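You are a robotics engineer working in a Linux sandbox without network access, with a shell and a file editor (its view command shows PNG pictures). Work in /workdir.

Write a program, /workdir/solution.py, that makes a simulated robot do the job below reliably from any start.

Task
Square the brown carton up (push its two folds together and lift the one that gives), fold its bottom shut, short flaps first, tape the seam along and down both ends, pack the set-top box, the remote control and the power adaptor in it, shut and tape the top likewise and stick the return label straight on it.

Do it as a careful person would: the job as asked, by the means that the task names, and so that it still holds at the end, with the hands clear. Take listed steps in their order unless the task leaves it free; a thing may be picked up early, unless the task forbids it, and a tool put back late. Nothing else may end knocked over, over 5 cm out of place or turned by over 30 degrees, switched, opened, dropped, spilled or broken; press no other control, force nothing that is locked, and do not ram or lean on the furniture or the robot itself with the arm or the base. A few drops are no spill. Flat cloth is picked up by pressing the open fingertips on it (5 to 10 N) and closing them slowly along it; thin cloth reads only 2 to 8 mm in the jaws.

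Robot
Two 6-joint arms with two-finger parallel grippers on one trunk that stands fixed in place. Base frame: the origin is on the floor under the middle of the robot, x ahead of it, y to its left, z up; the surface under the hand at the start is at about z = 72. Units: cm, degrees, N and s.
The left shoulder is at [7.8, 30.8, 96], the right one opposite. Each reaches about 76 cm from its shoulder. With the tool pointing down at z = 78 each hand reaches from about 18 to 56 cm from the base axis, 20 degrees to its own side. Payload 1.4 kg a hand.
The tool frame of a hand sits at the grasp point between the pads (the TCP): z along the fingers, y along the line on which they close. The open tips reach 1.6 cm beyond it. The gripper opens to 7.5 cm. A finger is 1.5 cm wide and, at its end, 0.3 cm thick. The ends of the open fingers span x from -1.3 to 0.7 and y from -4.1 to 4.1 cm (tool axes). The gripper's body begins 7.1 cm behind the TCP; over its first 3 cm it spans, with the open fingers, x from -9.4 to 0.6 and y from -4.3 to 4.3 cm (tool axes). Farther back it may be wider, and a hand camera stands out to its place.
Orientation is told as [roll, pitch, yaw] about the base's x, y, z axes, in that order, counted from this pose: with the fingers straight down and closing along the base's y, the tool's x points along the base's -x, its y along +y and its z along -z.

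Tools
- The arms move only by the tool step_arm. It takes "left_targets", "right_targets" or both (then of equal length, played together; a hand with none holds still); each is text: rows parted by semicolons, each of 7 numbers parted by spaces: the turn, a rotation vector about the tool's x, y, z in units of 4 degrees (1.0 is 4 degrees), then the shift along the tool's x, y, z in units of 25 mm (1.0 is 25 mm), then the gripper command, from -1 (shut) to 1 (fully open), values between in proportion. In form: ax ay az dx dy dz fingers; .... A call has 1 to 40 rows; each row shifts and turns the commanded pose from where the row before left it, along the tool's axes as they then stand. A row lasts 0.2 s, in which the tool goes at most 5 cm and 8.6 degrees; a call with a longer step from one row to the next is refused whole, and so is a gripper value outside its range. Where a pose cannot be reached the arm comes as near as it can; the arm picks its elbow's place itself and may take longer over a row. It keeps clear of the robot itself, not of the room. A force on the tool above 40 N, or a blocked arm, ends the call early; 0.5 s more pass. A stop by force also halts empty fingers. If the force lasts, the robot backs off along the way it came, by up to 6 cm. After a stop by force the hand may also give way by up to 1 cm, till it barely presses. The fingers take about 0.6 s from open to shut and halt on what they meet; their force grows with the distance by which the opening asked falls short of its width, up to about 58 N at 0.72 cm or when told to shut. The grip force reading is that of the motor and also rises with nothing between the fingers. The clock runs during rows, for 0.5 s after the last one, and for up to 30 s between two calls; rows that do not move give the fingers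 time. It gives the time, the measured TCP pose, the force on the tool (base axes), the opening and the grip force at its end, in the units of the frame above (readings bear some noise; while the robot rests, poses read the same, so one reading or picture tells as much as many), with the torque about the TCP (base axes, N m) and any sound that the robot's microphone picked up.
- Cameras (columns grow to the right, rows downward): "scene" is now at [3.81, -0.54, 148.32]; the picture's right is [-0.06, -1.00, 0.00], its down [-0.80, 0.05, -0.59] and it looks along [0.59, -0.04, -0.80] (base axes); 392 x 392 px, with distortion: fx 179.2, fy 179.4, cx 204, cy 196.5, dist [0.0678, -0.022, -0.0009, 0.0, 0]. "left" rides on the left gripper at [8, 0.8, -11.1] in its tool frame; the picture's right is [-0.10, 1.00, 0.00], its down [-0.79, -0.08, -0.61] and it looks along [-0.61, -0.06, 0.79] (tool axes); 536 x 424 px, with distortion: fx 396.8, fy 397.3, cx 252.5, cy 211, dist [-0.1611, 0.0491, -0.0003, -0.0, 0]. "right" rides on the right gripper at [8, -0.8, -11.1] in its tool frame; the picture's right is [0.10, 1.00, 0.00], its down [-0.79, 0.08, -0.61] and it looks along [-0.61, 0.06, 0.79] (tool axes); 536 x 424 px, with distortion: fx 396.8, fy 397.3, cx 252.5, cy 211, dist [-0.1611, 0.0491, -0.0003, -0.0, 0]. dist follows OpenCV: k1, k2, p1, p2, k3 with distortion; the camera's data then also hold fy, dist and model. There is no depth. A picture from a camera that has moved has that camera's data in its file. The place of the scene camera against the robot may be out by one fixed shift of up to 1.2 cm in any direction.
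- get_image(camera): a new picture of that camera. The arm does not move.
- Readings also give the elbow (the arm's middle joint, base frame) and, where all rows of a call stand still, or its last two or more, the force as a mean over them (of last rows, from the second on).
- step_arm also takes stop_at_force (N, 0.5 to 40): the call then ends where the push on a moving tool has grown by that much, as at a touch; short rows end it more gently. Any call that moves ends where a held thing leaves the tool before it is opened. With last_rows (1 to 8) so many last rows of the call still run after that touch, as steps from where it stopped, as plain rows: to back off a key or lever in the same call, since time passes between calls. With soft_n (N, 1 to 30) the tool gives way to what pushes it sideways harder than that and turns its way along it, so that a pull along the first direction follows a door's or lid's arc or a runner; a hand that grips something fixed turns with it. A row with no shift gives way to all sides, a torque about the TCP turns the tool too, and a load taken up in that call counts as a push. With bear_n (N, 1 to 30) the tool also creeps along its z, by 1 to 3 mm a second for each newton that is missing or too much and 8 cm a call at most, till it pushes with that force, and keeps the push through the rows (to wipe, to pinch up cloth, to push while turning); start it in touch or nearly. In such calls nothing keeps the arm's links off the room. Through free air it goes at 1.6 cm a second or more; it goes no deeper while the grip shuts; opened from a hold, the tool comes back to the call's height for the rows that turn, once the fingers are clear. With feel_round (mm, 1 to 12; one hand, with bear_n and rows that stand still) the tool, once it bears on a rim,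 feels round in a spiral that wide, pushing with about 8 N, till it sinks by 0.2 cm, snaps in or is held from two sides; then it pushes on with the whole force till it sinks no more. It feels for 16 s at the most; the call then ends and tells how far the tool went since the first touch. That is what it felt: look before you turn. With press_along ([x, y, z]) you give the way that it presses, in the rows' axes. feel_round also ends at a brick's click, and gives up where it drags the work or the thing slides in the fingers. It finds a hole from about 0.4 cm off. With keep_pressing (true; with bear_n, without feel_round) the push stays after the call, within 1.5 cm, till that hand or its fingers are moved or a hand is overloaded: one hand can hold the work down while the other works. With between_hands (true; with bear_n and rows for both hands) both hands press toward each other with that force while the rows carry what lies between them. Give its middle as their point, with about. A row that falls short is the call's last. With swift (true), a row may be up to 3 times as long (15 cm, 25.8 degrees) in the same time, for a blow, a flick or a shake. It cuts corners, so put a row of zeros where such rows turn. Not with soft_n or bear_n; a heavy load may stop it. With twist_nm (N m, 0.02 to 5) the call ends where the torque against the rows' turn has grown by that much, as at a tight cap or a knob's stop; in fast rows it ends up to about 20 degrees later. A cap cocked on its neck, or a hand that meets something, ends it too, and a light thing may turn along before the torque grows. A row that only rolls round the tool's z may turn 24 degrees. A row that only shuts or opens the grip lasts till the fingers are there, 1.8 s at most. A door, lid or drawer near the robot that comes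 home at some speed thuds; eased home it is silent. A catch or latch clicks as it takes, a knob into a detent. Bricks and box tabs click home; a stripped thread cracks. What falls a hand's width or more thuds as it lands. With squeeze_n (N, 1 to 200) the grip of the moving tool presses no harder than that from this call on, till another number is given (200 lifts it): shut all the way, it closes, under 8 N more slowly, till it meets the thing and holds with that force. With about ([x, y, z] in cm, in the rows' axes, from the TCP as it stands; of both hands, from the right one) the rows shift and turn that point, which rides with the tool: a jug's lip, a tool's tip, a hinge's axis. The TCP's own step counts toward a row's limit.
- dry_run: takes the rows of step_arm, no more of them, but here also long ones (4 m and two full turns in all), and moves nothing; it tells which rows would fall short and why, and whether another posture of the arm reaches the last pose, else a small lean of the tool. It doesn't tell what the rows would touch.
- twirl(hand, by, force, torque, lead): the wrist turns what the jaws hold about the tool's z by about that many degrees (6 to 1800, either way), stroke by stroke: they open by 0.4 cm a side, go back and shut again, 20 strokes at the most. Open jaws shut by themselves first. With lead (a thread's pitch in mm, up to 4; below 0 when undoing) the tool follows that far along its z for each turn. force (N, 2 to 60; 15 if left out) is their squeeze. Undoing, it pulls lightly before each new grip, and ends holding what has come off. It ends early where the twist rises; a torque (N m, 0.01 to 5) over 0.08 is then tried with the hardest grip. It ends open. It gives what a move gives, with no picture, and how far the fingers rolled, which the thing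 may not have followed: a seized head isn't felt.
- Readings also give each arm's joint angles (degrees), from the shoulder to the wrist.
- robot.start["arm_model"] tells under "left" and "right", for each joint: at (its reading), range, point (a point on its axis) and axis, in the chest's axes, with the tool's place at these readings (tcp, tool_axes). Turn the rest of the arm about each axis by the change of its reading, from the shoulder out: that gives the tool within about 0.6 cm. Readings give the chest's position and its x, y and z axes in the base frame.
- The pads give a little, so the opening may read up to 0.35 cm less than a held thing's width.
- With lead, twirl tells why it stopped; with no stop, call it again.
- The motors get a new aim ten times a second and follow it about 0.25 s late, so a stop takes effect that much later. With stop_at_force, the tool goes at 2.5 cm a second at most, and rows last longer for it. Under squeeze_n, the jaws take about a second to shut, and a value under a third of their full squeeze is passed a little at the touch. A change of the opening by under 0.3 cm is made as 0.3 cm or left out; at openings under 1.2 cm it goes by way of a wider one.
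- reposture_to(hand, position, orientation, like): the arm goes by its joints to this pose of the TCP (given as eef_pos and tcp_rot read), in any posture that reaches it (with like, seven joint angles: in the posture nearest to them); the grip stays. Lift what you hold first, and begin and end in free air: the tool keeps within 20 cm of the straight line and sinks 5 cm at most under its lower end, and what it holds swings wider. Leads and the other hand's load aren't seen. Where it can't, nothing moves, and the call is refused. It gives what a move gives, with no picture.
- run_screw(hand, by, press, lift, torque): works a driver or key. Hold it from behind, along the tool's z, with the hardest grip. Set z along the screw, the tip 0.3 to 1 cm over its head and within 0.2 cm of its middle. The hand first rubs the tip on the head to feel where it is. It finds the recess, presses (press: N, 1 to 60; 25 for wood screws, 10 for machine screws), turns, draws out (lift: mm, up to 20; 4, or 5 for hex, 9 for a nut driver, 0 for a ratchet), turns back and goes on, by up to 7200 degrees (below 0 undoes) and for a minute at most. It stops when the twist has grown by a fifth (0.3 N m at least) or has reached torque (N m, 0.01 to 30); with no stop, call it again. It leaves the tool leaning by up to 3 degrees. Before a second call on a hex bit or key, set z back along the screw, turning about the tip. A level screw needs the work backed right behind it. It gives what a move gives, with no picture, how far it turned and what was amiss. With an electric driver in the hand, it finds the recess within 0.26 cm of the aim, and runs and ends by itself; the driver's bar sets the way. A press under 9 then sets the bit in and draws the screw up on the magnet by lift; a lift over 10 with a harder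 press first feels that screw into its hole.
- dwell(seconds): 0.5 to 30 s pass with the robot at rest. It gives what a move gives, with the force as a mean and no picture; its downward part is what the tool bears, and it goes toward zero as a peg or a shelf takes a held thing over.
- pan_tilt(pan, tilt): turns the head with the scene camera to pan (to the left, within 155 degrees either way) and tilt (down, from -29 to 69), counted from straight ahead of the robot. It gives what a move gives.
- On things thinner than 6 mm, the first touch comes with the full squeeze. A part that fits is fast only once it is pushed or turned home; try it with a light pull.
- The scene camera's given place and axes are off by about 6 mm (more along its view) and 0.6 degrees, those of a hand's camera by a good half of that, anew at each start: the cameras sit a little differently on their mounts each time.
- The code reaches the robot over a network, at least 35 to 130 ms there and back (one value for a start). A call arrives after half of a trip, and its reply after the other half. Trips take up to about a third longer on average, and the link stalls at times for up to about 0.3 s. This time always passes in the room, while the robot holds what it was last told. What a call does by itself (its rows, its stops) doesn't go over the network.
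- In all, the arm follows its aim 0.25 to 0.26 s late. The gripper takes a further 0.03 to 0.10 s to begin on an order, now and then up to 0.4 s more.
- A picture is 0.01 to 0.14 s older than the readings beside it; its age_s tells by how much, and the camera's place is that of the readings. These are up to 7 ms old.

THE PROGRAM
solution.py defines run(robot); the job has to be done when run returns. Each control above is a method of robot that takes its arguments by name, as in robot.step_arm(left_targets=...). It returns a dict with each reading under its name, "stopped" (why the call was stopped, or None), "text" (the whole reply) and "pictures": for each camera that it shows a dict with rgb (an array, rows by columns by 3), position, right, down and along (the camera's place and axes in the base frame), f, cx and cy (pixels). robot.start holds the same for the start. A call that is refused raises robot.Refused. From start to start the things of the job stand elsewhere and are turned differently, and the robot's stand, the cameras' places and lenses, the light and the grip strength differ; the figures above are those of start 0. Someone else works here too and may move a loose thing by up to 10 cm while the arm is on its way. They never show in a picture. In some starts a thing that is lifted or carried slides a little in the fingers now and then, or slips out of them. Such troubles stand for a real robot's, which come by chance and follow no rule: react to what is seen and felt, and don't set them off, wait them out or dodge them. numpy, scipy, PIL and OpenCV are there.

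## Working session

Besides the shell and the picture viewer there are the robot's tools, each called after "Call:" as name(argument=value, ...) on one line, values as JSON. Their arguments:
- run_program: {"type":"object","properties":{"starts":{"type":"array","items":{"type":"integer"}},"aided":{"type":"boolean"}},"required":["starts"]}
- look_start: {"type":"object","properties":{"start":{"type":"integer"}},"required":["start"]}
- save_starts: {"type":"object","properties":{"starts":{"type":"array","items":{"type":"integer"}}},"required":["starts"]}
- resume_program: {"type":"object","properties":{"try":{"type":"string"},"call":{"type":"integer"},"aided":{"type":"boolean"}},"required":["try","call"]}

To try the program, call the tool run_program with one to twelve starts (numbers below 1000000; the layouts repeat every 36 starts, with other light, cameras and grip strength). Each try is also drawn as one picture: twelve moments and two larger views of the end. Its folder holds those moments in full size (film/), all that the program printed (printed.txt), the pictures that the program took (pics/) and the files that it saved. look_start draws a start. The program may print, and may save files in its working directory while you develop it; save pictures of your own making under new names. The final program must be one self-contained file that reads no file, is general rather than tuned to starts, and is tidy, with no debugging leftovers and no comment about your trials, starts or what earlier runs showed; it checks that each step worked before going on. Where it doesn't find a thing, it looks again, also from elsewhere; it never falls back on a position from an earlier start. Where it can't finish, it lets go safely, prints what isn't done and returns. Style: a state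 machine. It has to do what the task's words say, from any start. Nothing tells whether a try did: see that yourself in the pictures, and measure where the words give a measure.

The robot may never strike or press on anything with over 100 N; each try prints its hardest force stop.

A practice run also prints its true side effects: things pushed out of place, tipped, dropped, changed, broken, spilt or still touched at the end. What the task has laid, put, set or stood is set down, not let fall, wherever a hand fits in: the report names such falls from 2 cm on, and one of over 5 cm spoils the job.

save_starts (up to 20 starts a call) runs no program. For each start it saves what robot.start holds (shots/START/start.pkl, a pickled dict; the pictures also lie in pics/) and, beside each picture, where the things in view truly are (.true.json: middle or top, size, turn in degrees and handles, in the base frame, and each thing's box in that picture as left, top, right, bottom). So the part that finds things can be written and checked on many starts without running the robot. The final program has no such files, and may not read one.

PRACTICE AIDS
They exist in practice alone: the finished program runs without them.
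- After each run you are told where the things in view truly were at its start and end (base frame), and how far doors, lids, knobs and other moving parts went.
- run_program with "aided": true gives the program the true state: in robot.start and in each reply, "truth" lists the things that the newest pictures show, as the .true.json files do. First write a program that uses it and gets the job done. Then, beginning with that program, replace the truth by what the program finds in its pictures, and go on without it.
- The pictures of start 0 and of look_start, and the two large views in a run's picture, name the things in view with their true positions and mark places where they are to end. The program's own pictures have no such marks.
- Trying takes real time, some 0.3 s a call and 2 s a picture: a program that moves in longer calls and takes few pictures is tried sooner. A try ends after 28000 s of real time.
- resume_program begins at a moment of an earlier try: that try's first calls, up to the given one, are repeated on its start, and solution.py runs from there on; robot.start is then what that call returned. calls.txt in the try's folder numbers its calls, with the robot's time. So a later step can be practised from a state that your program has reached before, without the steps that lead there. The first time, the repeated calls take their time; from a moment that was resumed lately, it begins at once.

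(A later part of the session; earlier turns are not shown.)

```bash
cd /workdir; cat src/moves.py src/dev.py
```

```text
# ---------------------------------------------------------------- handling things

class Handler(Planner):
    """The moves that the steps are made of."""

    def go(self, ways, **options):
        if not self.arms.move(ways, **options):
            raise Trouble("an arm was stopped")

    def through(self, stops, **options):
        """Moves through a list of stops, each with an aim for the same hands."""
        self.go({hand: [stop[hand] for stop in stops] for hand in stops[0]}, **options)

    def holding(self, hand):
        return hand in self.held and abs(self.arms.opening(hand) - self.held[hand][0].width) < 0.8

    def pick(self, thing, grasp):
        arms, hand, gap = self.arms, grasp.hand, min(WIDEST, thing.width + 3)
        self.rest(OTHER[hand])
        self.come_to(thing, {hand: grasp.hover(thing, gap)})
        self.go({hand: grasp.aim(thing, gap).but(3.5 * Z)}, speed=2)
        self.look_closely(thing, hand)
        self.go({hand: grasp.aim(thing, gap).but(3.2 * Z)})
        self.go({hand: grasp.aim(thing, gap)}, speed=1)
        arms.settle(hand, tries=1)
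        arms.grip(hand, 0)
        self.held[hand] = (thing, grasp)
        if not self.holding(hand):
            raise Trouble(f"the {thing.name} was missed")
        arms.load[hand] = grasp.load(thing)
        self.go({hand: grasp.hover(thing, 0)}, speed=1.5)
        self.check_hold(hand)

    def check_hold(self, hand):
        if not self.holding(hand):
            raise Trouble(f"the {self.held[hand][0].name} has slipped out")

    def release(self, hand, place, gap):
        """Opens the hand on a thing that has come to stand at a place."""
        thing, _ = self.held.pop(hand)
        vars(thing).update(vars(place))
        self.arms.load[hand] = Load()
        self.arms.grip(hand, gap)

    def put(self, hand, place):
        arms, (thing, grasp) = self.arms, self.held[hand]
        arms.travel({hand: grasp.hover(place, 0)}, self.obstacles())
        self.check_hold(hand)
        self.go({hand: grasp.aim(place, 0).but(2 * Z)}, speed=2)
        arms.settle(hand)
        self.go({hand: grasp.aim(place, 0).but(-0.3 * Z)}, speed=0.6)
        self.release(hand, place, min(WIDEST, thing.width + 3))
        self.go({hand: grasp.hover(place, None)}, speed=2)

    def direct_grasp(self, thing, wanted):
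        grasp, spare = best_of(wanted, lambda grasp: [self.grasp_room(grasp, thing, thing)], 1.0)
        return grasp if spare > 0.15 else None

    def relay(self, thing, wanted, ideal):
        """Sets a thing where one of the wanted grasps can take it, or draws it nearer if no hand can pinch it."""
        plan = self.plan_relay(thing, wanted, ideal)
        if plan is not None:
            self.pick(thing, plan[0])
            self.put(plan[0].hand, plan[1])
        elif isinstance(thing, Item):
            self.draw_near(thing)
        else:
            raise Trouble(f"the {thing.name} is out of reach")
        self.rest()
        self.locate(thing, self.views())

    def take(self, thing, wanted, ideal):
        """Takes a thing with one of the wanted grasps, after moving it to where that can be done; tells the hand."""
        for _ in range(4):
            grasp = self.direct_grasp(thing, wanted)
            if grasp is not None:
                self.pick(thing, grasp)
                return grasp.hand
            self.relay(thing, wanted, ideal)
        raise Trouble(f"the {thing.name} cannot be taken")

    def drag(self, thing, goal, points, push):
        """Slides a thing over the table under the fingertips."""
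        frames, spare = self.plan_drag(thing, goal, points)
        if spare < -0.3:
            raise Trouble(f"the {thing.name} is out of reach")

        def stop(share, up=0.0, push=0.0):
            return {hand: dragging_aim(thing.towards(goal, share), points[hand], frames[hand], up, push) for hand in points}

        self.come_to(thing, stop(0, 5))
        self.through([stop(0, 1), stop(0, 0, push)], speed=1, hold=1)
        self.through([stop(share, 0, push) for share in np.linspace(0.2, 1, 5)], speed=1, hold=2)
        self.through([stop(1), stop(1, 5)], speed=1.5)
        vars(thing).update(at=goal.at, yaw=goal.yaw)

    def draw_near(self, item):
        """Drags an item to the nearest place where a hand can pinch it."""
        grasps = [Grasp(hand, point, R) for point, R in item.holds() for hand in SIDE if abs(R[2, 1]) < 0.05]

        def spares(option):
            place, hand = option
            yield 0.5 + min(self.space(item, item.towards(place, share)) + 2 * (share < 0.3) for share in np.linspace(0.1, 1, 10))
            yield max(self.grasp_room(grasp, item, place) for grasp in grasps)
            yield self.plan_drag(item, place, {hand: 0 * X})[1]

        places = self.places(item, np.arange(26, 66, 3), np.arange(-60, 28, 3), [item.yaw], lambda place: norm(place.at - item.at), 2)
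        (place, hand), _ = best_of(((place, hand) for place in places if norm(place.at - item.at) > 3 for hand in SIDE), spares, 1.0)
        self.rest(OTHER[hand])
        self.drag(item, place, {hand: 0.5 * item.R.T @ unit(item.at - place.at)}, 4)

    def lead(self, goal):
        """Holds the carton between the fingertips by its end walls and leads it to a goal."""
        arms, carton = self.arms, self.carton
        frames, spare = self.plan_clamp(carton, goal)
        if spare < -0.8:
            raise Trouble("the carton is out of reach")

        def stop(stage, off=0.0, push=0.0, up=0.0):
            return {hand: clamp_aim(hand, frames[hand], stage, off, push).but(up * Z) for hand in SIDE}

        self.come_to(carton, stop(Stage(carton, goal, 0), 3.2, up=2))
        way, push = stages(carton, goal), 6 if carton.taped else 4
        self.go(stop(way[0], 2), speed=2)
        arms.settle(*SIDE)
        self.through([stop(way[0]), stop(way[0], push=push)], speed=0.7, hold=2)
        if abs(norm(arms.now("left").tip - arms.now("right").tip) - Carton.LENGTH) > 1.6:
            raise Trouble("the carton is not between the fingers")
        self.through([stop(stage, push=push) for stage in way[1:]], speed=1.5, spin=4, hold=2)
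        self.through([stop(way[-1]), stop(way[-1], 2.5), stop(way[-1], 3.2, up=2)], speed=1.5)
        vars(carton).update(at=goal.at, yaw=goal.yaw)
        self.rest()

    def make_ready(self, yaws, spare):
        """Slides the carton to a place where the next step has room, unless it stands at one."""
        now = spare(self.carton)
        if now < 0.4:
            goal, then = self.plan_station(self.carton, yaws, spare)
            if then > now + 0.2:
                self.lead(goal)
                self.look_round()

    def fold(self, flaps, way):
        """Bends two flaps in from outside and holds them till the creases have set; tells how far both went."""
        arms, carton = self.arms, self.carton
        frames, spare = self.plan_folding(carton, flaps)
        if spare < -1:
            raise Trouble("the flaps are out of reach")

        def stop(angle, off=0.0, push=0.0, up=0.0):
            return {hand: flap_aim(carton, k, frames[hand], angle, off, push and push + extra[hand]).but(up * Z) for hand, k in flaps.items()}

        extra, passed = dict.fromkeys(SIDE, 0.0), [0]
        self.come_to(carton, stop(0, 2.5, up=3))
        self.go(stop(0, 1.8), speed=2)
        arms.settle(*SIDE)
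        self.go(stop(0), speed=1)
        for angle, push in way:
            if not arms.move(stop(angle, push=push), speed=1) or any(arms.lag(hand) > 1.8 and extra[hand] > 4 for hand in SIDE):
                break
            passed.append(angle)
            extra = {hand: float(np.clip(extra[hand] + 2.5 * arms.lag(hand), 0, 5)) for hand in SIDE}
        else:
            arms.dwell(20)
            if max(map(arms.lag, SIDE)) > 1.5:
                passed.pop()
        back = [stop(angle - 4) for angle in passed[::-1] if angle >= 75] or [stop(passed[-1], 0.5)]
        self.through(back + [stop(min(75, passed[-1]), up=4), stop(0, 2.5, up=3)], speed=1.5)
        carton.flaps = carton.flaps.copy()
        carton.flaps[list(flaps.values())] = np.clip(0.68 * (passed[-1] - 13), carton.flaps[list(flaps.values())], 88)
        self.rest()
        return passed[-1]

    def let_go(self):
        """Backs both hands off, sets down what they hold and brings them to rest."""
        arms = self.arms
        for hand in SIDE:
            arms.resync(hand)
            if hand in self.held and not self.holding(hand):
                del self.held[hand]
                arms.load[hand] = Load()
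                arms.grip(hand, WIDEST)
            aim = arms.aim[hand]
            ways = [aim.but(7 * unit(Z - share * aim.R[:, 2])) for share in (1, 0, 5)] + [aim.but(3 * Z), aim]
            arms.move({hand: best_of(ways, lambda way: [room(hand, way, self.obstacles())], 1.0)[0]}, speed=1.5)
        for hand in list(self.held):
            self.put(hand, self.held[hand][0])
        self.rest()


import pickle, base64, time, io, zlib
np.set_printoptions(precision=2, suppress=True, linewidth=200)
def f1(v): return ' '.join('%.1f' % x for x in np.ravel(v))
def to_rpy(R): return Rotation.from_matrix(R @ DOWN).as_euler("xyz", degrees=True)
def frame(T):
    g = lambda n: T.get('brown carton ' + n if n else 'brown carton')
    u = next(vec(*g(n)['axis']) * s for n, s in (('back bottom flap', 1), ('front bottom flap', -1), ('back top flap', -1), ('front top flap', 1)) if g(n))
    v = next(-vec(*g(n)['axis']) for n in ('left wall', 'back wall', 'right wall') if g(n))
    u = unit(u); v = unit(v - (v @ u) * u); w = np.cross(u, v)
    cs = [vec(*g(n)['centre']) + o for n, o in (('left wall', 11.15 * u), ('right wall', -11.15 * u)) if g(n)] or [vec(*g(n)['centre']) + o for n, o in (('back wall', -7.7 * w), ('', 7.7 * w)) if g(n)]
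    return np.mean(cs, 0), u, v, w
class Spy:
    def __init__(s, robot, n=0): s.shots = []; s._r, s.n, s.start, s.T, s.log, s.Refused = robot, n, robot.start, {}, [], robot.Refused
    def __getattr__(s, k):
        f = getattr(s._r, k)
        def g(*a, **kw):
            s.n += 1; r = f(*a, **kw)
            if k == 'get_image': s.shots = getattr(s, 'shots', []) + [(kw['camera'], {t['name']: t for t in r.get('truth') or []})]
            if r.get('truth'): s.T = {t['name']: t for t in r['truth']}; s.log.append((s.n, s.T))
            if r.get('stopped'): print('STOP', s.n, r['stopped'].replace('the force on the tool passed its limit','force')[11:].split(' (the read')[0].split(';')[0])
            for l in r.get('text', '').split('\n'):
                if 'out of reach' in l: print('  #%d' % s.n, l[:5], l[50:110])
                elif 'heard' in l and set(l[7:].split(', ')) != {'rip'}: print('#%d' % s.n, l[7:50], end='; ')
            s.last = r
            return r
        return g
class Plain(pickle.Pickler):
    def reducer_override(s, o):
        if isinstance(o, Spy): return str, ('ROBOT',)
        if type(o).__module__ == Aim.__module__ and not isinstance(o, type) and hasattr(o, '__dict__') and not callable(o): return dict, ({'__cls': type(o).__name__, '__d': o.__dict__},)
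        return NotImplemented
def revive(o, robot, seen=None):
    seen = {} if seen is None else seen
    if isinstance(o, str) and o == 'ROBOT': return robot
    if isinstance(o, dict):
        if '__cls' in o:
            if id(o) not in seen:
                seen[id(o)] = x = object.__new__(globals()[o['__cls']]); x.__dict__.update(revive(o['__d'], robot, seen))
                if isinstance(x, Block): x.__init__(x.centre, x.size, x.R)
            return seen[id(o)]
        return {k: revive(v, robot, seen) for k, v in o.items()}
    if isinstance(o, (list, tuple)): return type(o)(revive(v, robot, seen) for v in o)
    return o
RESUME = []; AWAY = True; SPOTS = []
QUIET = ('stow_gun', 'fetch_gun', 'peel', 'stick', 'return_gun'); STOP_AT = None; MOST_TROUBLES = 0; TRACE = SLOW = SHOW = ()
class Dev(Job):
    def let_go(s):
        s.troubles = getattr(s, 'troubles', 0) + 1
        if s.troubles > MOST_TROUBLES: s.say('gave up'); s.gave_up = True; return
        super().let_go()
    def views(s, *hands):
        vs = super().views(*hands)
        for k, v in enumerate(vs): v.shot = len(s.arms.robot.shots) - len(vs) + k
        return vs
    def best_fit(s, guesses, views, within):
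        r = super().best_fit(guesses, views, within)
        if all(hasattr(v, 'shot') for v in views):
            T = {}
            for v in views: T.update(s.arms.robot.shots[v.shot][1])
            rec = dict(n=s.arms.robot.n, state=s.name, guesses=guesses, within=within, found=r[0], quality=r[1], T=T, gauge=s.gauge, table=s.table,
                       views=[(v.shot, v.at, v.R, np.packbits(v.open), s.eyes.colour[s.arms.robot.shots[v.shot][0]]) for v in views])
            b = io.BytesIO(); Plain(b).dump(rec); SPOTS.append(zlib.compress(b.getvalue()))
        return r
    def undone(s): return super().undone()[:1]
    def finish(s):
        pickle.dump((len(getattr(s.arms.robot, 'shots', [])), SPOTS), open('spots.pkl', 'wb'))
        if AWAY:
            try: s.arms.robot.pan_tilt(pan=150, tilt=-20)
            except Exception: pass
    def say(s, *a, **k): print(*a, flush=True, **k)
    def true_carton(s):
        T = s.arms.robot.T
        try: c, u, v, w = frame(T)
        except Exception: return '?'
        g = lambda n: T.get('brown carton ' + n, {}).get('now')
        sk = g('left wall') or g('right wall') or 180 - (g('back wall') or 180)
        if isinstance(s.carton, FlatCarton):
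            if 'brown carton inside' not in T: return 'flat? w%.0f' % sk
            t = T['brown carton inside']; return 'flat e[%s %.1f] w%.0f' % (f1((s.carton.at - vec(*t['top']) - 4.2 * heading(t['yaw'] + 90) - 7.5 * heading(t['yaw']) - s.gauge)[:2]), s.carton.yaw - t['yaw'], sk)
        end = 'bottom' if s.carton.tumbles < 2 else 'top'
        fl = ','.join('-' if g(f'{n} {end} flap') is None else '%.0f' % g(f'{n} {end} flap') for n in ('left', 'right', 'front', 'back'))
        return 'T%d @%.0f,%.0f,%.0f e[%s %.1f] w%.0f/%.0f f%s' % (s.carton.tumbles, *s.carton.at[:2], s.carton.yaw, f1(s.carton.centre - c - s.gauge), wrap(s.carton.yaw - bearing(u), 180), sk, 90 + s.carton.skew, fl)
    def fold(s, flaps, way):
        lag = s.arms.lag; seen = []
        s.arms.lag = lambda h: (seen.append(lag(h)), seen[-1])[1]
        try: r = super().fold(flaps, way)
        finally: del s.arms.lag
        s.say('lag%.1f>%d' % (max(seen), r), end=' '); return r
    def go(s, ways, **o):
        try: super().go(ways, **o)
        finally:
            if s.name in TRACE:
                last = {h: w[-1] if isinstance(w, list) else w for h, w in ways.items()}
                s.say(s.arms.robot.n, ' | '.join('%s z%.1f d[%s] P[%s] F[%s] r%.0f' % (h[0], s.arms.now(h).tip[2], f1(s.arms.now(h).p + s.arms.now(h).R @ a.at - a.point), ' '.join('%.0f' % x for x in a.push), ' '.join('%.0f' % x for x in s.arms.reply[h + '_force']), norm(rotvec(s.arms.now(h).R @ a.R.T))) for h, a in last.items()))
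            if s.name in SHOW: s.arms.robot.get_image(camera='scene'); s.say('   ', s.tilt())
    def through(s, stops, **o):
        if s.name in SLOW:
            for x in stops: s.go(x, **{k: v for k, v in o.items() if k != 'hold'}); s.arms.robot.get_image(camera='scene'); s.say('   ', s.tilt())
        else: super().through(stops, **o)
    def tilt(s):
        try: c, u, v, w = frame(s.arms.robot.T); return 'c[%s] v[%s] %s' % (f1(c + s.gauge), f1(v), s.true_carton().split(' w')[1])
        except Exception: return '?'
    def onlabel(s):
        T = s.arms.robot.T; L = T.get('return label')
        try: c, u, v, w = frame(T); u = u * np.sign(u @ s.carton.along)
        except Exception: return '?'
        return L and 'L[%s] y%.0f t%s' % (f1(np.array([u, np.cross(u, Z), Z]) @ (vec(*L['centre']) - c)), wrap(L['yaw'] - 90 - bearing(u), 180), L.get('tilt'))
    def inbox(s):
        T = s.arms.robot.T; c = s.carton
        return ' '.join('%s[%s %.0f]' % (t.name[:3], f1(np.array([c.along, c.away, Z]) @ (vec(*T[t.name]['centre']) + s.gauge - level(c.at, TABLE))), wrap(T[t.name]['yaw'] - c.yaw, 180)) for t in s.items if t.name in T and t.floor > TABLE)
    def step(s, state):
        s.name = name = state.__name__; n = s.arms.robot.n
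        b = io.BytesIO(); Plain(b).dump((s, name)); open('mark_%d.pkl' % n, 'wb').write(zlib.compress(b.getvalue()))
        s.count[name] = s.count.get(name, 0) + 1
        if getattr(s, 'gave_up', 0) or any(x in (name, (name, s.count[name])) for x in (STOP_AT if isinstance(STOP_AT, list) else [STOP_AT])): return None
        try: return super().step(state)
        except Exception as e:
            import traceback; s.say('CRASH', repr(e)[:200], [(f.name, f.line[:50]) for f in traceback.extract_tb(e.__traceback__)[-3:]])
        finally:
            if name == 'survey' and 'brown carton inside' in s.arms.robot.T:
                t = s.arms.robot.T['brown carton inside']; s.gauge = level(s.carton.at - vec(*t['top']) - 4.2 * heading(t['yaw'] + 90) - 7.5 * heading(t['yaw'])); s.say('gauge', f1(s.gauge[:2]))
            elif s.arms.robot.T and name == 'pack': s.say('%d pack:' % n, s.true_carton(), s.inbox())
            elif s.arms.robot.T and name == 'press': s.say('%d press:' % n, s.onlabel())
            elif s.arms.robot.T and name in QUIET: s.say('%d %s;' % (n, name), end=' ')
            elif s.arms.robot.T: s.say('%d %s:' % (n, name), s.true_carton())
            else: s.say('%d %s' % (n, name), end='; ')
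def run(robot):
    spy = Spy(robot)
    for t, n, blob in RESUME:
        if abs(robot.start['t'] - t) < 0.3 or len(RESUME) == 1:
            spy.n = n; job, name = revive(pickle.loads(zlib.decompress(base64.b64decode(blob))), spy); job.arms.reply = robot.start; job.count = {}; job.troubles = 0; job.visits = collections.Counter()
            job.run(getattr(job, name)); return job.finish()
    job = Dev(spy); job.gauge = np.zeros(3); job.count = {}
    job.run(job.survey); job.finish()
```

```bash
cd /workdir; cat src/plans.py src/ways.py src/body.py src/arms.py
```

```text
# ---------------------------------------------------------------- choosing places and postures

class Planner(Bench):
    """Chooses places for the things and postures for the hands; each plan ends with the room that it leaves."""

    def frames(self, options, trials, blocks, enough=1.2):
        """For each hand the first tool frame with enough room, else the best.

        trials(hand, R) lists the aims of a move, each with the blocks that the fingertips touch then."""
        chosen, stands, least = {}, itertools.repeat(None), np.inf
        for hand, frames in options.items():
            chosen[hand], spare = best_of(frames, lambda R: (room(hand, aim, blocks, touched, other=other)
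                                                             for (aim, touched), other in zip(trials(hand, R), stands)), enough)
            stands, least = [arm_balls(hand, aim) for aim, _ in trials(hand, chosen[hand])], min(least, spare)
        return chosen, least

    def space(self, thing, place):
        """How far a thing would stay from the others at a place."""
        return clearance(place.balls(), [STAND, *self.reserved, *self.others(thing)])

    def places(self, thing, xs, ys, yaws, cost, gap, real=None):
        """The free ones of some places for a thing, the cheapest first."""
        places = sorted((thing.but(at=vec(x, y, 0), yaw=yaw) for x in xs for y in ys for yaw in yaws), key=cost)
        return (place for place in places if self.table.inside(place.at) > place.footing and self.space(real or thing, place) >= gap)

    def plan_squaring(self, flat):
        """The pitches of the hands that square a flat carton up."""
        blocks, along = self.obstacles(self.carton)[1:], heading(flat.yaw)

        def spares(hand, pitch):
            stops = ((2, 1.3, 0), (2, 0, 0), (2, 1.3, 5), *([(2, 13.5, 6)] if hand == "left" else [(70, 0, 0), (100, 0, 0), (146, 0, 0)]))
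            for angle, off, up in stops:
                aim = squaring_aim(hand, flat, pitch, angle).but(up * Z - SIDE[hand] * off * along)
                yield min(room(hand, aim, blocks), hand_balls(aim, 3)[:, 2].min() - TABLE + 0.5, margin(hand, aim) / 10 - 0.5)

        found = {hand: best_of((10, 20, 30, 0), lambda pitch: spares(hand, pitch), 2.0) for hand in SIDE}
        return {hand: pitch for hand, (pitch, _) in found.items()}, min(clearance(leaning_wall(flat).balls(), blocks), *(s for _, s in found.values()))

    def plan_drag(self, thing, goal, points):
        """points tells where each hand presses on the thing."""
        def trials(hand, R):
            for share, up in ((0, 0), (1, 0), (0.5, 0), (0, 5), (1, 5)):
                yield dragging_aim(thing.towards(goal, share), points[hand], R, up), [Block.between((0, -200, 0), (200, 200, thing.height))]

        options = {hand: postures(hand, thing.at, range(8, 76, 8), (0, 45, -45)) for hand in points}
        return self.frames(options, trials, self.obstacles(thing)[1:])

    def plan_clamp(self, carton, goal):
        """The frames of the hands that lead the carton to a goal."""
        way = stages(carton, goal)

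        def trials(hand, R):
            for k, off, up in [(k, 0.3, 0) for k in (-1, 0, 2, 4)] + [(k, 3, up) for k in (0, -1) for up in (0, 2)]:
                slab = Block(level(way[k].point, TABLE + 12.5), (Carton.LENGTH, 40, 25), turn(Z, way[k].yaw))
                yield clamp_aim(hand, R, way[k], off).but(up * Z), [slab]

        def options(hand):
            pitches = (60, 55, 65, 50, 70, 45) if goal.tumbles > carton.tumbles else (10, 0, 20, 30, 40, -10, -20, 50, 60, 70)
            for pitch, lean in itertools.product(pitches, (40, 46, 35, 31)):
                yield turn(X, -pitch) @ axes(leaning(SIDE[hand] * X, lean), Y)

        frames, spare = self.frames({hand: options(hand) for hand in SIDE}, trials, self.obstacles(self.carton))
        return frames, min(spare, *(clearance(stage.bulk.balls(4), [STAND, *self.others(self.carton)]) + 0.5 for stage in way[2:]))

    def plan_folding(self, carton, flaps):
        """flaps tells which hand folds which flap."""
        def trials(hand, R):
            k = flaps[hand]
            hinge, out, _ = carton.hinge(k)
            wall = Block(hinge - 6.2 * Z - out, (2, carton.WIDTH if k < 2 else carton.LENGTH, 10), turn(Z, bearing(out)))
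            standing = [flap_block(carton, j, -8, False) for j in (2, 3) if k < 2]
            for angle in (140 if k < 2 else 92, 0, 45, 80):
                yield flap_aim(carton, k, R, angle), [flap_block(carton, k, angle, True), wall, *standing]
            yield flap_aim(carton, k, R, 0, 2.5).but(3 * Z), [flap_block(carton, k, 0, True), *standing]

        def frames(hand, k):
            hinge, out, _ = carton.hinge(k)
            if k < 2:
                return [axes(leaning(out, lean, -carton.away, pitch), -carton.away) for pitch in (19, 15, 24, 29) for lean in (9, 5, 14)]
            return [R for R in postures(hand, hinge, range(20, 70, 7), (0, 30, -30, 60, -60, 90, -90)) if -0.85 < R[:, 2] @ out / -R[2, 2] < -0.3]

        return self.frames({hand: frames(hand, k) for hand, k in flaps.items()}, trials, self.obstacles(self.carton), 0.7 if flaps is SHORT_FLAPS else 1.2)

    def plan_taping(self, carton):
        """The left hand's frames while it straddles the seam and while it steadies the carton."""
        blocks, body = self.obstacles(self.carton, self.gun), [carton.body()]
        gun = Grasp("right", *next(self.gun.holds())).load(self.gun).balls
        way = [roller_aim(carton, *row) for row in TAPE_START[:1] + TAPE_UP[:3] + TAPE_ON + TAPE_DOWN + TAPE_OFF]
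        gun_room = min(min(room("right", aim, blocks, held=gun), room("right", aim, body)) for aim in way)
        stands, half = [arm_balls("right", aim, gun) for aim in way], 5
        along = carton.along
        options = [axes(leaning(along, pitch, carton.away, side), along) for side in (0, 8, -8) for pitch in (42, 50, 58)]
        straddle, first = best_of(options, lambda R: (room("left", straddle_aim(carton, R, up), blocks, body, other=stands[k])
                                                      for up, k in ((0.5, half), (7, 0), (4, half))), 1.0)
        steady, second = best_of(postures("left", carton.rim, range(36, 76, 8), (0, 30, -30, 60, -60, 90, -90)),
                                 lambda R: (room("left", steady_aim(carton, R, 0.3), blocks, body, other=stand)
                                            for stand in stands[:half - 1:-2]), 1.2)
        return straddle, steady, min(gun_room, first, second)

    def plan_labelling(self, carton):
        """The left hand's frames for peeling and for laying, the label's place across the carton, the right hand's frame."""
        blocks, body = self.obstacles(self.carton), [carton.body()]
        round_feeder = self.obstacles(self.carton, self.feeder) + body

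        def left_room(option):
            slant, peeling, side, laying, across = option
            for back, gap in ((9.5, 0), (0, 2.5), (5, 2.5)):
                yield room("left", peeling_aim(self.feeder, pinch_frame(side, slant, peeling), back, gap), round_feeder)
            for up, back in ((0.6, 0), (7, 0), (3, 5)):
                yield room("left", laying_aim(label_place(carton, across), pinch_frame(side, slant, laying), up, 0, back), blocks, body)

        options = itertools.product((0, -20, -40), (15, 22, 8, 30), (1, -1), (28, 34), (-3.7, 3.7))
        (slant, peeling, side, laying, across), first = best_of(options, left_room, 0.8)
        label, laying = label_place(carton, across), pinch_frame(side, slant, laying)
        left = arm_balls("left", laying_aim(label, laying, 1))
        pressing, second = best_of(postures("right", carton.rim, range(8, 50, 8), (0, 45, -45) if first > 0 else (0,)),
                                   lambda R: (room("right", dab_aim(label, R, along, 0, up), blocks, body, other=other)
                                              for along, up, other in ((0.5, 0, left), (-4.5, 0, None), (4.5, 0, left), (6, 6, left))), 1.0)
        return pinch_frame(side, slant, peeling), laying, across, pressing, min(first, second)

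    def home_room(self, carton):
        """The room for laying the gun back where it was, beside the carton."""
        blocks, home = self.obstacles(self.carton, self.gun)[1:] + carton.blocks(), self.gun_home
        return min(clearance(home.balls(), carton.blocks()) - 1.5,
                   max(room("right", Grasp("right", *hold).aim(home, 5), blocks) for hold in home.holds()))

    def grasp_room(self, grasp, thing, place):
        """The room for a hand that takes a thing at a place, or leaves it there."""
        blocks, gap = self.obstacles(thing)[1:], min(WIDEST, thing.width + 3)
        spare = room(grasp.hand, grasp.aim(place, gap), blocks, [TABLE_TOP] * (thing is self.gun))
        return spare if spare < 0 else min(spare, room(grasp.hand, grasp.hover(place, gap), blocks))

    def plan_relay(self, thing, wanted, ideal):
        """A grasp that reaches a thing, and a place from which one of the wanted grasps can then take it."""
        firsts = [grasp for grasp in (Grasp(hand, *hold) for hold in thing.holds() for hand in SIDE) if self.grasp_room(grasp, thing, thing) > 0.3]
        for gap, spare in ((4, 1.2), (2, 0.6), (1, 0.3)) * bool(firsts):
            for place in self.places(thing, np.arange(max(26, self.table.front + 4.5), 70, 3), np.arange(-72, 12, 2), range(-180, 180, 15),
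                                     lambda place: norm((place.at - ideal) * (0.5, 1, 0)) + abs(wrap(place.yaw - thing.yaw)) / 8, gap):
                if any(self.grasp_room(grasp, thing, place) > spare for grasp in wanted):
                    for grasp in firsts:
                        if self.grasp_room(grasp, thing, place) > spare / 2:
                            return grasp, place
        return None

    def plan_packing(self, item, grasp, carton):
        """The item's place in the carton and the hand's lean there."""
        across, up, yaw, lean = item.berth
        shifts = (0, 0.6, -0.6) if up else (0, 1, -1, 1.8, -1.8)
        places = [packed(item, carton, along, across, TABLE + 0.7 + up, yaw + flip) for along in shifts for flip in (0, 180)]
        blocks = self.obstacles(self.carton, item)[1:] + carton_walls(carton)
        place, spare = best_of(places, lambda place: (room(grasp.hand, aim, blocks) for aim in packing_way(grasp, place, carton, lean)[::-1]), 0.9)
        return place, lean, spare

    def packing_grasps(self, item, carton):
        """The grasps with which an item can be lowered into the carton."""
        grasps = [Grasp(hand, point, R) for point, R in item.holds() for hand in SIDE if R[2, 2] < -0.95]
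        spares = [self.plan_packing(item, grasp, carton)[2] for grasp in grasps]
        return [grasp for grasp, spare in zip(grasps, spares) if spare > min(0.3, max(spares) - 0.3)], max(spares)

    def plan_station(self, carton, yaws, spare):
        """A place near the middle of the work area where a step has room and to which the carton can be led."""
        def cost(place):
            return norm(place.at - (45, -15, 0)) + abs(place.yaw - yaws[0]) / 3

        def spares(place):
            yield spare(place)
            yield self.plan_clamp(self.carton, place)[1]

        places = itertools.islice(self.places(carton, np.arange(39, 56, 2), np.arange(-35, -6, 2), yaws, cost, 1.5, self.carton), 250)
        return best_of(places, spares, 0.7)


# ---------------------------------------------------------------- the ways of the hands round the carton

class Grasp:
    """A hand's hold on a thing: the TCP's place and the tool's frame, both in the thing's own frame."""

    def __init__(self, hand, point, R):
        self.hand, self.point, self.R = hand, point, R

    def aim(self, thing, gap):
        return Aim(level(thing.at, thing.floor) + thing.R @ self.point, thing.R @ self.R, gap)

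    def hover(self, thing, gap):
        return self.aim(thing, gap).but(7 * Z)

    def load(self, thing):
        aim = self.aim(thing, 0)
        return Load(placed(thing.balls(), -aim.R.T @ aim.p, aim.R.T), thing.weight, self.R.T @ (thing.middle - self.point))


def dragging_aim(thing, point, R, up=0.0, push=0.0):
    """A fingertip on the top of a thing, at a point of the thing's own frame."""
    return tip_at(level(thing.at, thing.height + 0.7 * abs(R[2, 0]) + up) + thing.R @ point, R, push=-push * Z)


def squaring_aim(hand, flat, pitch, angle, push=0.0, down=0.0):
    """A fingertip's edge on one fold of the flat carton, level with its crease, as the fold that gives rises by an angle."""
    along, (cos, sin, _) = heading(flat.yaw), heading(angle)
    tip, chord = flat.at + (TABLE + 0.2) * Z - 18.8 * along, unit((22 + 15 * cos) * along + 15 * sin * Z)
    if hand == "left":
        lean, force = 33, push * level(chord) - (0.15 * push + 1.5) * (push > 0) * Z
    else:
        lean, force = -28, -push * chord - down * Z
        tip = tip + (22.6 + 15 * cos) * along + (0.38 + 15 * sin) * Z
    return tip_at(tip, turn(Z, flat.yaw + 90) @ turn(X, -lean) @ turn(Y, -pitch) @ DOWN, push=force)


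def leaning_wall(flat):
    """The end wall of a flat carton that is bent past square."""
    return Block((-24.7, 0, TABLE + 4.2), (15, 25, 0.5), turn(Y, 34)).placed(flat.at, flat.R)


class Stage:
    """The carton on its way to a goal, which may lie a tumble ahead: its yaw, its bulk and where it is held.

    For a tumble it is held by its centre of mass, where it follows the turn of the hands. It comes down on an
    edge while moving forward, so that the table tips it the rest of the way."""

    TIPPING, SLIDING = ((0, 0.5, 0), (0, 1.0, -1.2), (0, 1.5, -0.6)), (-1.5, 1.0, -1.5, 0.8)
    TURNS, RUN_UPS = (75, 66, 66), (8, 5, 4)
    TUMBLE = ((0, 0, 0), (0.2, 0.6, 0.25), (0.45, 0.9, 0.5), (0.75, 0.9, 0.75), (1, 0.7, 1), (1, 0, 0.5), (1, -0.3, 0))

    def __init__(self, carton, goal, k):
        bulk, point = carton.bulk()[0], self.SLIDING[carton.tumbles] * Z
        step, self.turn, tilt, lift, back = carton.towards(goal, k / 6), 0.0, 0.0, 0.0, 0.0
        if goal.tumbles > carton.tumbles:
            share, lift, back = self.TUMBLE[k] * vec(1, 1, self.RUN_UPS[carton.tumbles])
            step, self.turn, point = carton.towards(goal, share), share * self.TURNS[carton.tumbles], self.TIPPING[carton.tumbles]
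            tilt = np.interp(k, (4, 5, 6), (self.turn, 0.65 * self.turn + 31.5, 90))
        R, middle = step.R @ turn(X, tilt), bulk.centre - carton.height * Z
        centre = level(step.at - back * step.away, TABLE + np.abs(R[2]) @ bulk.size / 2 - R[2] @ middle + lift)
        self.yaw, self.bulk, self.point = step.yaw, Block(middle, bulk.size).placed(centre, R), centre + R @ point


def stages(carton, goal):
    return [Stage(carton, goal, k) for k in range(len(Stage.TUMBLE))]


def clamp_aim(hand, R, stage, off=0.0, push=0.0):
    """The end of a finger's back on an end wall. R is told in the carton's frame."""
    out = SIDE[hand] * heading(stage.yaw)
< truncated lines 245-351 >
...hinge, out, length = carton.hinge(k)
        thickness, width, aside = (3.3, carton.WIDTH, 1.5) if k < 2 else (0.3, carton.LENGTH, 0.9)
        middle = hinge + (length - carton.DEPTH) / 2 * Z + aside * out
        blocks.append(Block(middle, (thickness, width, length + carton.DEPTH), turn(Z, bearing(out))))
    return blocks


# ---------------------------------------------------------------- room for the arms

def finger_balls():
    depth = np.arange(0, 7.4, 1.2)
    back, thick = np.interp(depth, (0, 5.5, 7.3), (-1.2, -4.5, -9)), np.interp(depth, (0, 2, 7), (0.3, 0.7, 3))
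    return np.array([(x, y, 1.6 - d, 0) for d, b, t in zip(depth, back, thick)
                     for x in np.linspace(b, 0.7, round((0.7 - b) / 2) + 1) for y in (0, t)])


FINGER = finger_balls()
PALM = Block.between((-9.4, -5, -10), (0.6, 5, -7.1)).balls(3.0)
HAND_BODY = np.r_[PALM, Block.between((6.7, -2, -12.6), (9.5, 2, -9.8)).balls(3.0),
                  np.linspace((-4.4, 0, -13, 3.8), (-4.4, 0, -17, 3.8), 2), np.linspace((0, 0, -16, 0.5), (6, 0, -12.5, 0.5), 4)]
LINK_RADIUS = 4.2
LINK_SHARES = np.r_[np.linspace(*np.eye(5)[:2], 5)[2:], np.linspace(*np.eye(5)[2:4], 6), np.eye(5)[4:]]
LEVERS = np.radians((55, 55, 42, 24, 20, 12))
STAND = Block.between((-30, -50, 0), (16.5, 50, 85.5))
TRUNK = [Block((0, y, 96), (27, 17, 30)) for y in (-30, 30)] + [Block((0, 0, 120), (12, 14, 80))]
TABLE_TOP = Block.between((-200, -200, 0), (200, 200, TABLE))
NOTHING = np.zeros((0, 4))


@functools.lru_cache(64)
def hand_outline(gap, skip):
    finger = FINGER[FINGER[:, 2] <= 1.6 - skip] + (0, gap / 2, 0, 0)
    return np.concatenate([finger, finger * (1, -1, 1, 1), HAND_BODY])


def hand_balls(aim, skip=0.0, held=NOTHING):
    """Outline of a hand and of what it holds, without the last centimetres of its fingers."""
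    return placed(np.concatenate([hand_outline(round(aim.gap or 0.0, 1), skip), held]), aim.p, aim.R)


def link_balls(hand, q):
    return np.column_stack([LINK_SHARES @ arm_joints(hand, q), np.full(len(LINK_SHARES), LINK_RADIUS)])


def arm_balls(hand, aim, held=NOTHING):
    return np.concatenate([hand_balls(aim, held=held), link_balls(hand, solve_arm(hand, aim.p, aim.R)[0])])


def room(hand, aim, blocks, touched=(), held=NOTHING, other=None, ease=5.0):
    """What a pose has to spare: from the joints' limits (ease degrees count as a centimetre), from things,
    from the other arm and, beyond the fingertips, from what they touch."""
    q, reach = solve_arm(hand, aim.p, aim.R)
    spare = min(reach / ease - 0.4, 2.5)
    if spare < -0.4:
        return spare - 3
    own, links = hand_balls(aim, held=held), link_balls(hand, q)
    whole = np.concatenate([own, links])
    spare = min(spare, clearance(own, TRUNK), clearance(whole, [STAND, *blocks]) - 0.3)
    if spare > -1 and len(touched):
        balls = np.concatenate([hand_balls(aim, 2.0), links])
        scale = 8 / np.minimum(np.abs((balls[:, :3] - aim.tip) @ aim.R[:, 2]) + (balls[:, 3] > 0) * 8 + 0.1, 8)
        spare = min(spare, (gaps(balls, touched) * scale).min())
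    if spare > -1 and other is not None:
        spare = min(spare, apart(whole, other) - 1.5)
    return float(spare)


def postures(hand, point, tilts=range(0, 76, 8), rolls=(0, 45, -45, 90, -90)):
    """Tool frames for a hand at a point: every lean of the fingers, with a few rolls about them."""
    back = unit(level(shoulder(hand) - point))
    upright = axes(-Z, back)
    for tilt in tilts:
        for way in np.arange(0, 360, max(12, 500 / (tilt + 1))):
            leaning = turn(turn(Z, way) @ np.cross(Z, back), tilt) @ upright
            for roll in rolls:
                yield leaning @ turn(Z, roll)


def rest_aim(hand):
    """Beside the table, out of the head camera's sight."""
    return Aim(*arm_pose(hand, vec(-48, 8, 98, 72, 90, 0)))


def find_way(hand, start, goal, spare):
    """Joint angles to swing through from one aim to another; spare(aim) tells the room at a pose."""
    ends = [solve_arm(hand, aim.p, aim.R)[0] for aim in (start, goal)]
    tight = [spare(start), spare(goal)]

    def free(q):
        aim = Aim(*arm_pose(hand, q), start.gap)
        need = min(1.8, *(s - 0.3 + 0.06 * np.abs(q - end) @ LEVERS for s, end in zip(tight, ends)))
        return spare(aim) >= need

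    def passable(a, b):
        count = math.ceil(np.abs(a - b) @ LEVERS / 3.5) + 1
        return all(free(a + (b - a) * k / count) for k in sorted(range(1, count), key=lambda k: -(k & -k)))

    if passable(*ends):
        return ends[1:]
    rest = rest_aim(hand)
    seeds = ends + [solve_arm(hand, rest.p, rest.R)[0]]
    for aim, away in itertools.product((start, goal), (5, 11)):
        seeds += [solve_arm(hand, aim.p + away * way, aim.R)[0] for way in (Z, -aim.R[:, 2], unit(Z - aim.R[:, 2]))]
    for q, lift in itertools.product(ends, (5, 30)):
        seeds += [vec(q[0], lift, 85 - lift, 70, *q[4:]), vec(q[0], lift, 85 - lift, 70, 90, q[5] / 2)]
    nodes, known, rng = ends + [q for q in seeds[2:] if free(q)], {}, np.random.default_rng(0)
    for spread in (8, 14, 22, 30):
        guesses = rng.dirichlet(np.full(len(seeds), 0.15), 45) @ seeds + rng.normal(0, spread, (45, 6)) - (0, spread, 0, 0, 0, 0)
        nodes += [q for q in guesses if free(q)]
        cost = cdist(nodes * LEVERS, nodes * LEVERS) + 6
        for (i, j), good in known.items():
            cost[i, j] = cost[j, i] = cost[i, j] * good
        for _ in range(70):
            before, path = dijkstra(cost, indices=0, return_predecessors=True)[1], [1]
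            while path[0] > 0:
                path.insert(0, before[path[0]])
            if path[0] < 0:
                break
            for i, j in zip(path, path[1:]):
                if (i, j) not in known:
                    known[i, j] = passable(nodes[i], nodes[j])
                if not known[i, j]:
                    cost[i, j] = cost[j, i] = 0
                    break
            else:
                return [nodes[i] for i in path[1:]]
    raise Trouble(f"no free way for the {hand} arm")


def arm_parts(hand, aim):
    """The fingers, the palm, the rest of the hand and the links, each a group of balls with a convex outline."""
    balls, n = hand_balls(aim), len(FINGER)
    links = np.r_[[(*shoulder(hand), 5.0)], link_balls(hand, solve_arm(hand, aim.p, aim.R)[0])]
    return np.split(balls, (n, 2 * n, 2 * n + len(PALM))) + [links[k:k + 2] for k in range(len(links) - 1)]


# ---------------------------------------------------------------- moving the arms

STIFFNESS = vec(78, 78, 78, 10, 10, 10)
FRICTION_LAG = vec(0.25, 0.7, 0.5, 0.45, 0.45, 0.4)
SAFE_LOW, SAFE_HIGH = LIMITS[:, 0] + vec(1, 1, 16, 0.7, 3, 1), LIMITS[:, 1] - vec(1, 1, 1, 0.7, 3, 1)
WIDEST = 7.5


class Load:
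    """What a hand holds, in its tool frame: outline, weight and centre of mass."""

    def __init__(self, balls=NOTHING, weight=0.0, middle=TIP):
        self.balls, self.weight, self.middle = balls, weight, middle


class Arms:
    """Moves the soft arms: makes up for the joints' offsets and friction, and bends the command for a wanted push."""

    def __init__(self, robot):
        self.robot, self.reply, self.heard = robot, robot.start, ""
        self.offset = {hand: np.zeros(6) for hand in SIDE}
        self.trim = {hand: np.zeros(6) for hand in SIDE}
        self.load = {hand: Load() for hand in SIDE}
        self.gap = {hand: min(WIDEST, self.opening(hand)) for hand in SIDE}
        self.sent, self.aim, self.lead, self.last_q = {}, {}, {}, {}
        for hand in SIDE:
            self.resync(hand)

    def reading(self, hand):
        R = Rotation.from_euler("xyz", self.reply[hand + "_tcp_rot"], degrees=True).as_matrix() @ DOWN
        return vec(*self.reply[hand + "_eef_pos"]), R

    def angles(self, hand):
        return solve_arm(hand, *self.reading(hand))[0] + self.offset[hand]

    def now(self, hand):
        return Aim(*arm_pose(hand, self.angles(hand)), self.opening(hand), at=self.aim[hand].at if hand in self.aim else TIP)

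    def opening(self, hand):
        return float(self.reply[hand + "_opening"])

    def lag(self, hand):
        """How far a pushing hand has stayed short of its aim."""
        return float((self.aim[hand].point - self.now(hand).point) @ unit(self.aim[hand].push))

    def balls(self, hand):
        return arm_balls(hand, self.now(hand), self.load[hand].balls)

    def resync(self, hand):
        """Takes up the measured pose as the one to go on from."""
        self.sent[hand], self.aim[hand] = self.reading(hand), self.now(hand).but(gap=self.gap[hand])
        self.last_q[hand], self.lead[hand] = self.angles(hand), np.zeros(6)

    def command(self, hand, aim):
        q = np.clip(solve_arm(hand, aim.p, aim.R)[0], SAFE_LOW - 3, SAFE_HIGH + 3)
        self.lead[hand] = np.clip(self.lead[hand] + 2.0 * (q - self.last_q[hand]), -FRICTION_LAG, FRICTION_LAG)
        self.last_q[hand] = q
        bend, load = 0.0, self.load[hand]
        if aim.push.any() or load.weight:
            torque = np.cross(aim.R @ aim.at, aim.push) + np.cross(aim.R @ load.middle, load.weight * Z)
            wrench = 0.01 * np.r_[np.degrees(aim.push + load.weight * Z), torque]
            bend = np.degrees(jacobian(hand, q).T @ wrench / STIFFNESS)
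        return arm_pose(hand, np.clip(q - self.offset[hand] + self.lead[hand] + self.trim[hand] + bend, SAFE_LOW, SAFE_HIGH))

    def play(self, steps, slack=3.0, **options):
        """Runs equally long lists of aims; False if the robot stopped early or ended far short of them."""
        rows = {hand: [] for hand in steps}
        for aims in zip(*steps.values()):
            goal = {hand: self.command(hand, aim) for hand, aim in zip(steps, aims)}
            parts = max(math.ceil(max(norm(p - self.sent[hand][0]) / 4.8, norm(rotvec(self.sent[hand][1].T @ R)) / 8.3, 0.1))
                        for hand, (p, R) in goal.items())
            for hand, aim in zip(steps, aims):
                (p0, R0), (p, R) = self.sent[hand], goal[hand]
                if aim.gap is not None:
                    self.gap[hand] = aim.gap
                spin = rotvec(R0.T @ R) / parts
                for k in range(parts):
                    shift = (R0 @ from_rotvec(spin * k)).T @ (p - p0) / parts
                    rows[hand].append(" ".join("%.5f" % v for v in (*spin / 4, *shift / 2.5, 2 * self.gap[hand] / WIDEST - 1)))
                self.sent[hand], self.aim[hand] = (p, R), aim.but(gap=self.gap[hand])
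        for first in range(0, len(next(iter(rows.values()))), 40):
            targets = {hand + "_targets": "; ".join(r[first:first + 40]) for hand, r in rows.items()}
            self.reply = self.robot.step_arm(**targets, **options)
            self.heard += "".join(line for line in self.reply["text"].splitlines() if "heard" in line)
            if self.reply["stopped"] or "out of reach" in self.reply["text"]:
                for hand in steps:
                    self.resync(hand)
                if self.reply["stopped"] or any(norm(self.aim[hand].p - s[-1].p) > slack for hand, s in steps.items()):
                    return False
                return slack <= 1 or self.play({hand: s[-1:] for hand, s in steps.items()}, 1.0)
        return True

    def move(self, ways, speed=3.0, spin=7.0, hold=0, **options):
        """Straight moves through one or more aims for each hand; speed and spin are those of one row."""
        ways = {hand: way if isinstance(way, list) else [way] for hand, way in ways.items()}
        steps, before = {hand: [] for hand in ways}, dict(self.aim)
        for aims in zip(*ways.values()):
            count = max(math.ceil(max(norm(aim.p - before[hand].p) / speed, norm(rotvec(before[hand].R.T @ aim.R)) / spin,
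                                      norm(aim.push - before[hand].push) / 3.0, 0.1)) for hand, aim in zip(ways, aims))
            for hand, aim in zip(ways, aims):
                steps[hand] += [before[hand].towards(aim, k / count) for k in range(1, count + 1)]
                before[hand] = aim
        return self.play({hand: s + s[-1:] * hold for hand, s in steps.items()}, **options)

    def swing_steps(self, hand, way, goal, speed=4.0):
        """The aims of a move by the joints, with a short halt at each corner."""
        steps, q0 = [], self.last_q[hand]
        for q1 in way:
            poses = [arm_pose(hand, q0 + (q1 - q0) * k / 8) for k in range(9)]
            count = math.ceil(8 / speed * max(max(norm(p1 - p0), norm(rotvec(R0.T @ R1)) / 1.9, 0.01)
                                              for (p0, R0), (p1, R1) in zip(poses, poses[1:])))
            steps += [Aim(*arm_pose(hand, q0 + (q1 - q0) * min(k / count, 1))) for k in range(1, count + 2)]
            q0 = q1
        return steps[:-1] + [goal]

    def settle(self, *hands, tolerance=0.2, tries=3):
        """Corrects what is left between the aims and the measured poses, in free air."""
        for _ in range(tries):
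            off = [hand for hand in hands if norm(self.now(hand).point - self.aim[hand].point) > tolerance]
            if not off:
                return
            for hand in off:
                error = np.clip(self.last_q[hand] - self.angles(hand), -3, 3)
                wanted = np.where(np.abs(error) > 0.12, np.sign(error) * FRICTION_LAG, self.lead[hand])
                turned = np.abs(wanted - self.lead[hand]) > FRICTION_LAG
                self.trim[hand] = np.clip(self.trim[hand] + np.where(turned, 0.6, 0.9) * error, -4, 4)
                self.lead[hand] = np.where(turned, 0.6 * wanted, self.lead[hand])
            self.play({hand: [self.aim[hand]] for hand in off})

    def grip(self, hand, gap, **options):
        return self.play({hand: [self.aim[hand].but(gap=gap)] * 4}, **options)

    def dwell(self, seconds):
        self.reply = self.robot.dwell(seconds=seconds)

    def travel(self, goals, blocks):
        """Swings the hands to their aims, round the blocks and round each other."""
        stands = {hand: self.balls(hand) for hand in SIDE}
        steps = {}
        for hand, goal in goals.items():
            held, other = self.load[hand].balls, stands[OTHER[hand]]
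            start = self.aim[hand].but(gap=self.opening(hand))
            way = find_way(hand, start, goal.but(gap=start.gap), lambda aim: room(hand, aim, blocks, held=held, other=other, ease=1.5))
            steps[hand] = self.swing_steps(hand, way, goal)
            stands[hand] = arm_balls(hand, goal, held)
        longest = max(map(len, steps.values()))
        together = {hand: s + s[-1:] * (longest - len(s)) for hand, s in steps.items()}
        if len(steps) == 2 and all(apart(*(arm_balls(hand, together[hand][k], self.load[hand].balls) for hand in SIDE)) > 5
                                   for k in range(0, longest, 2)):
            arrived = self.play(together)
        else:
            arrived = all(self.play({hand: s}) for hand, s in steps.items())
        if not arrived:
            raise Trouble("an arm was stopped on its way")
```

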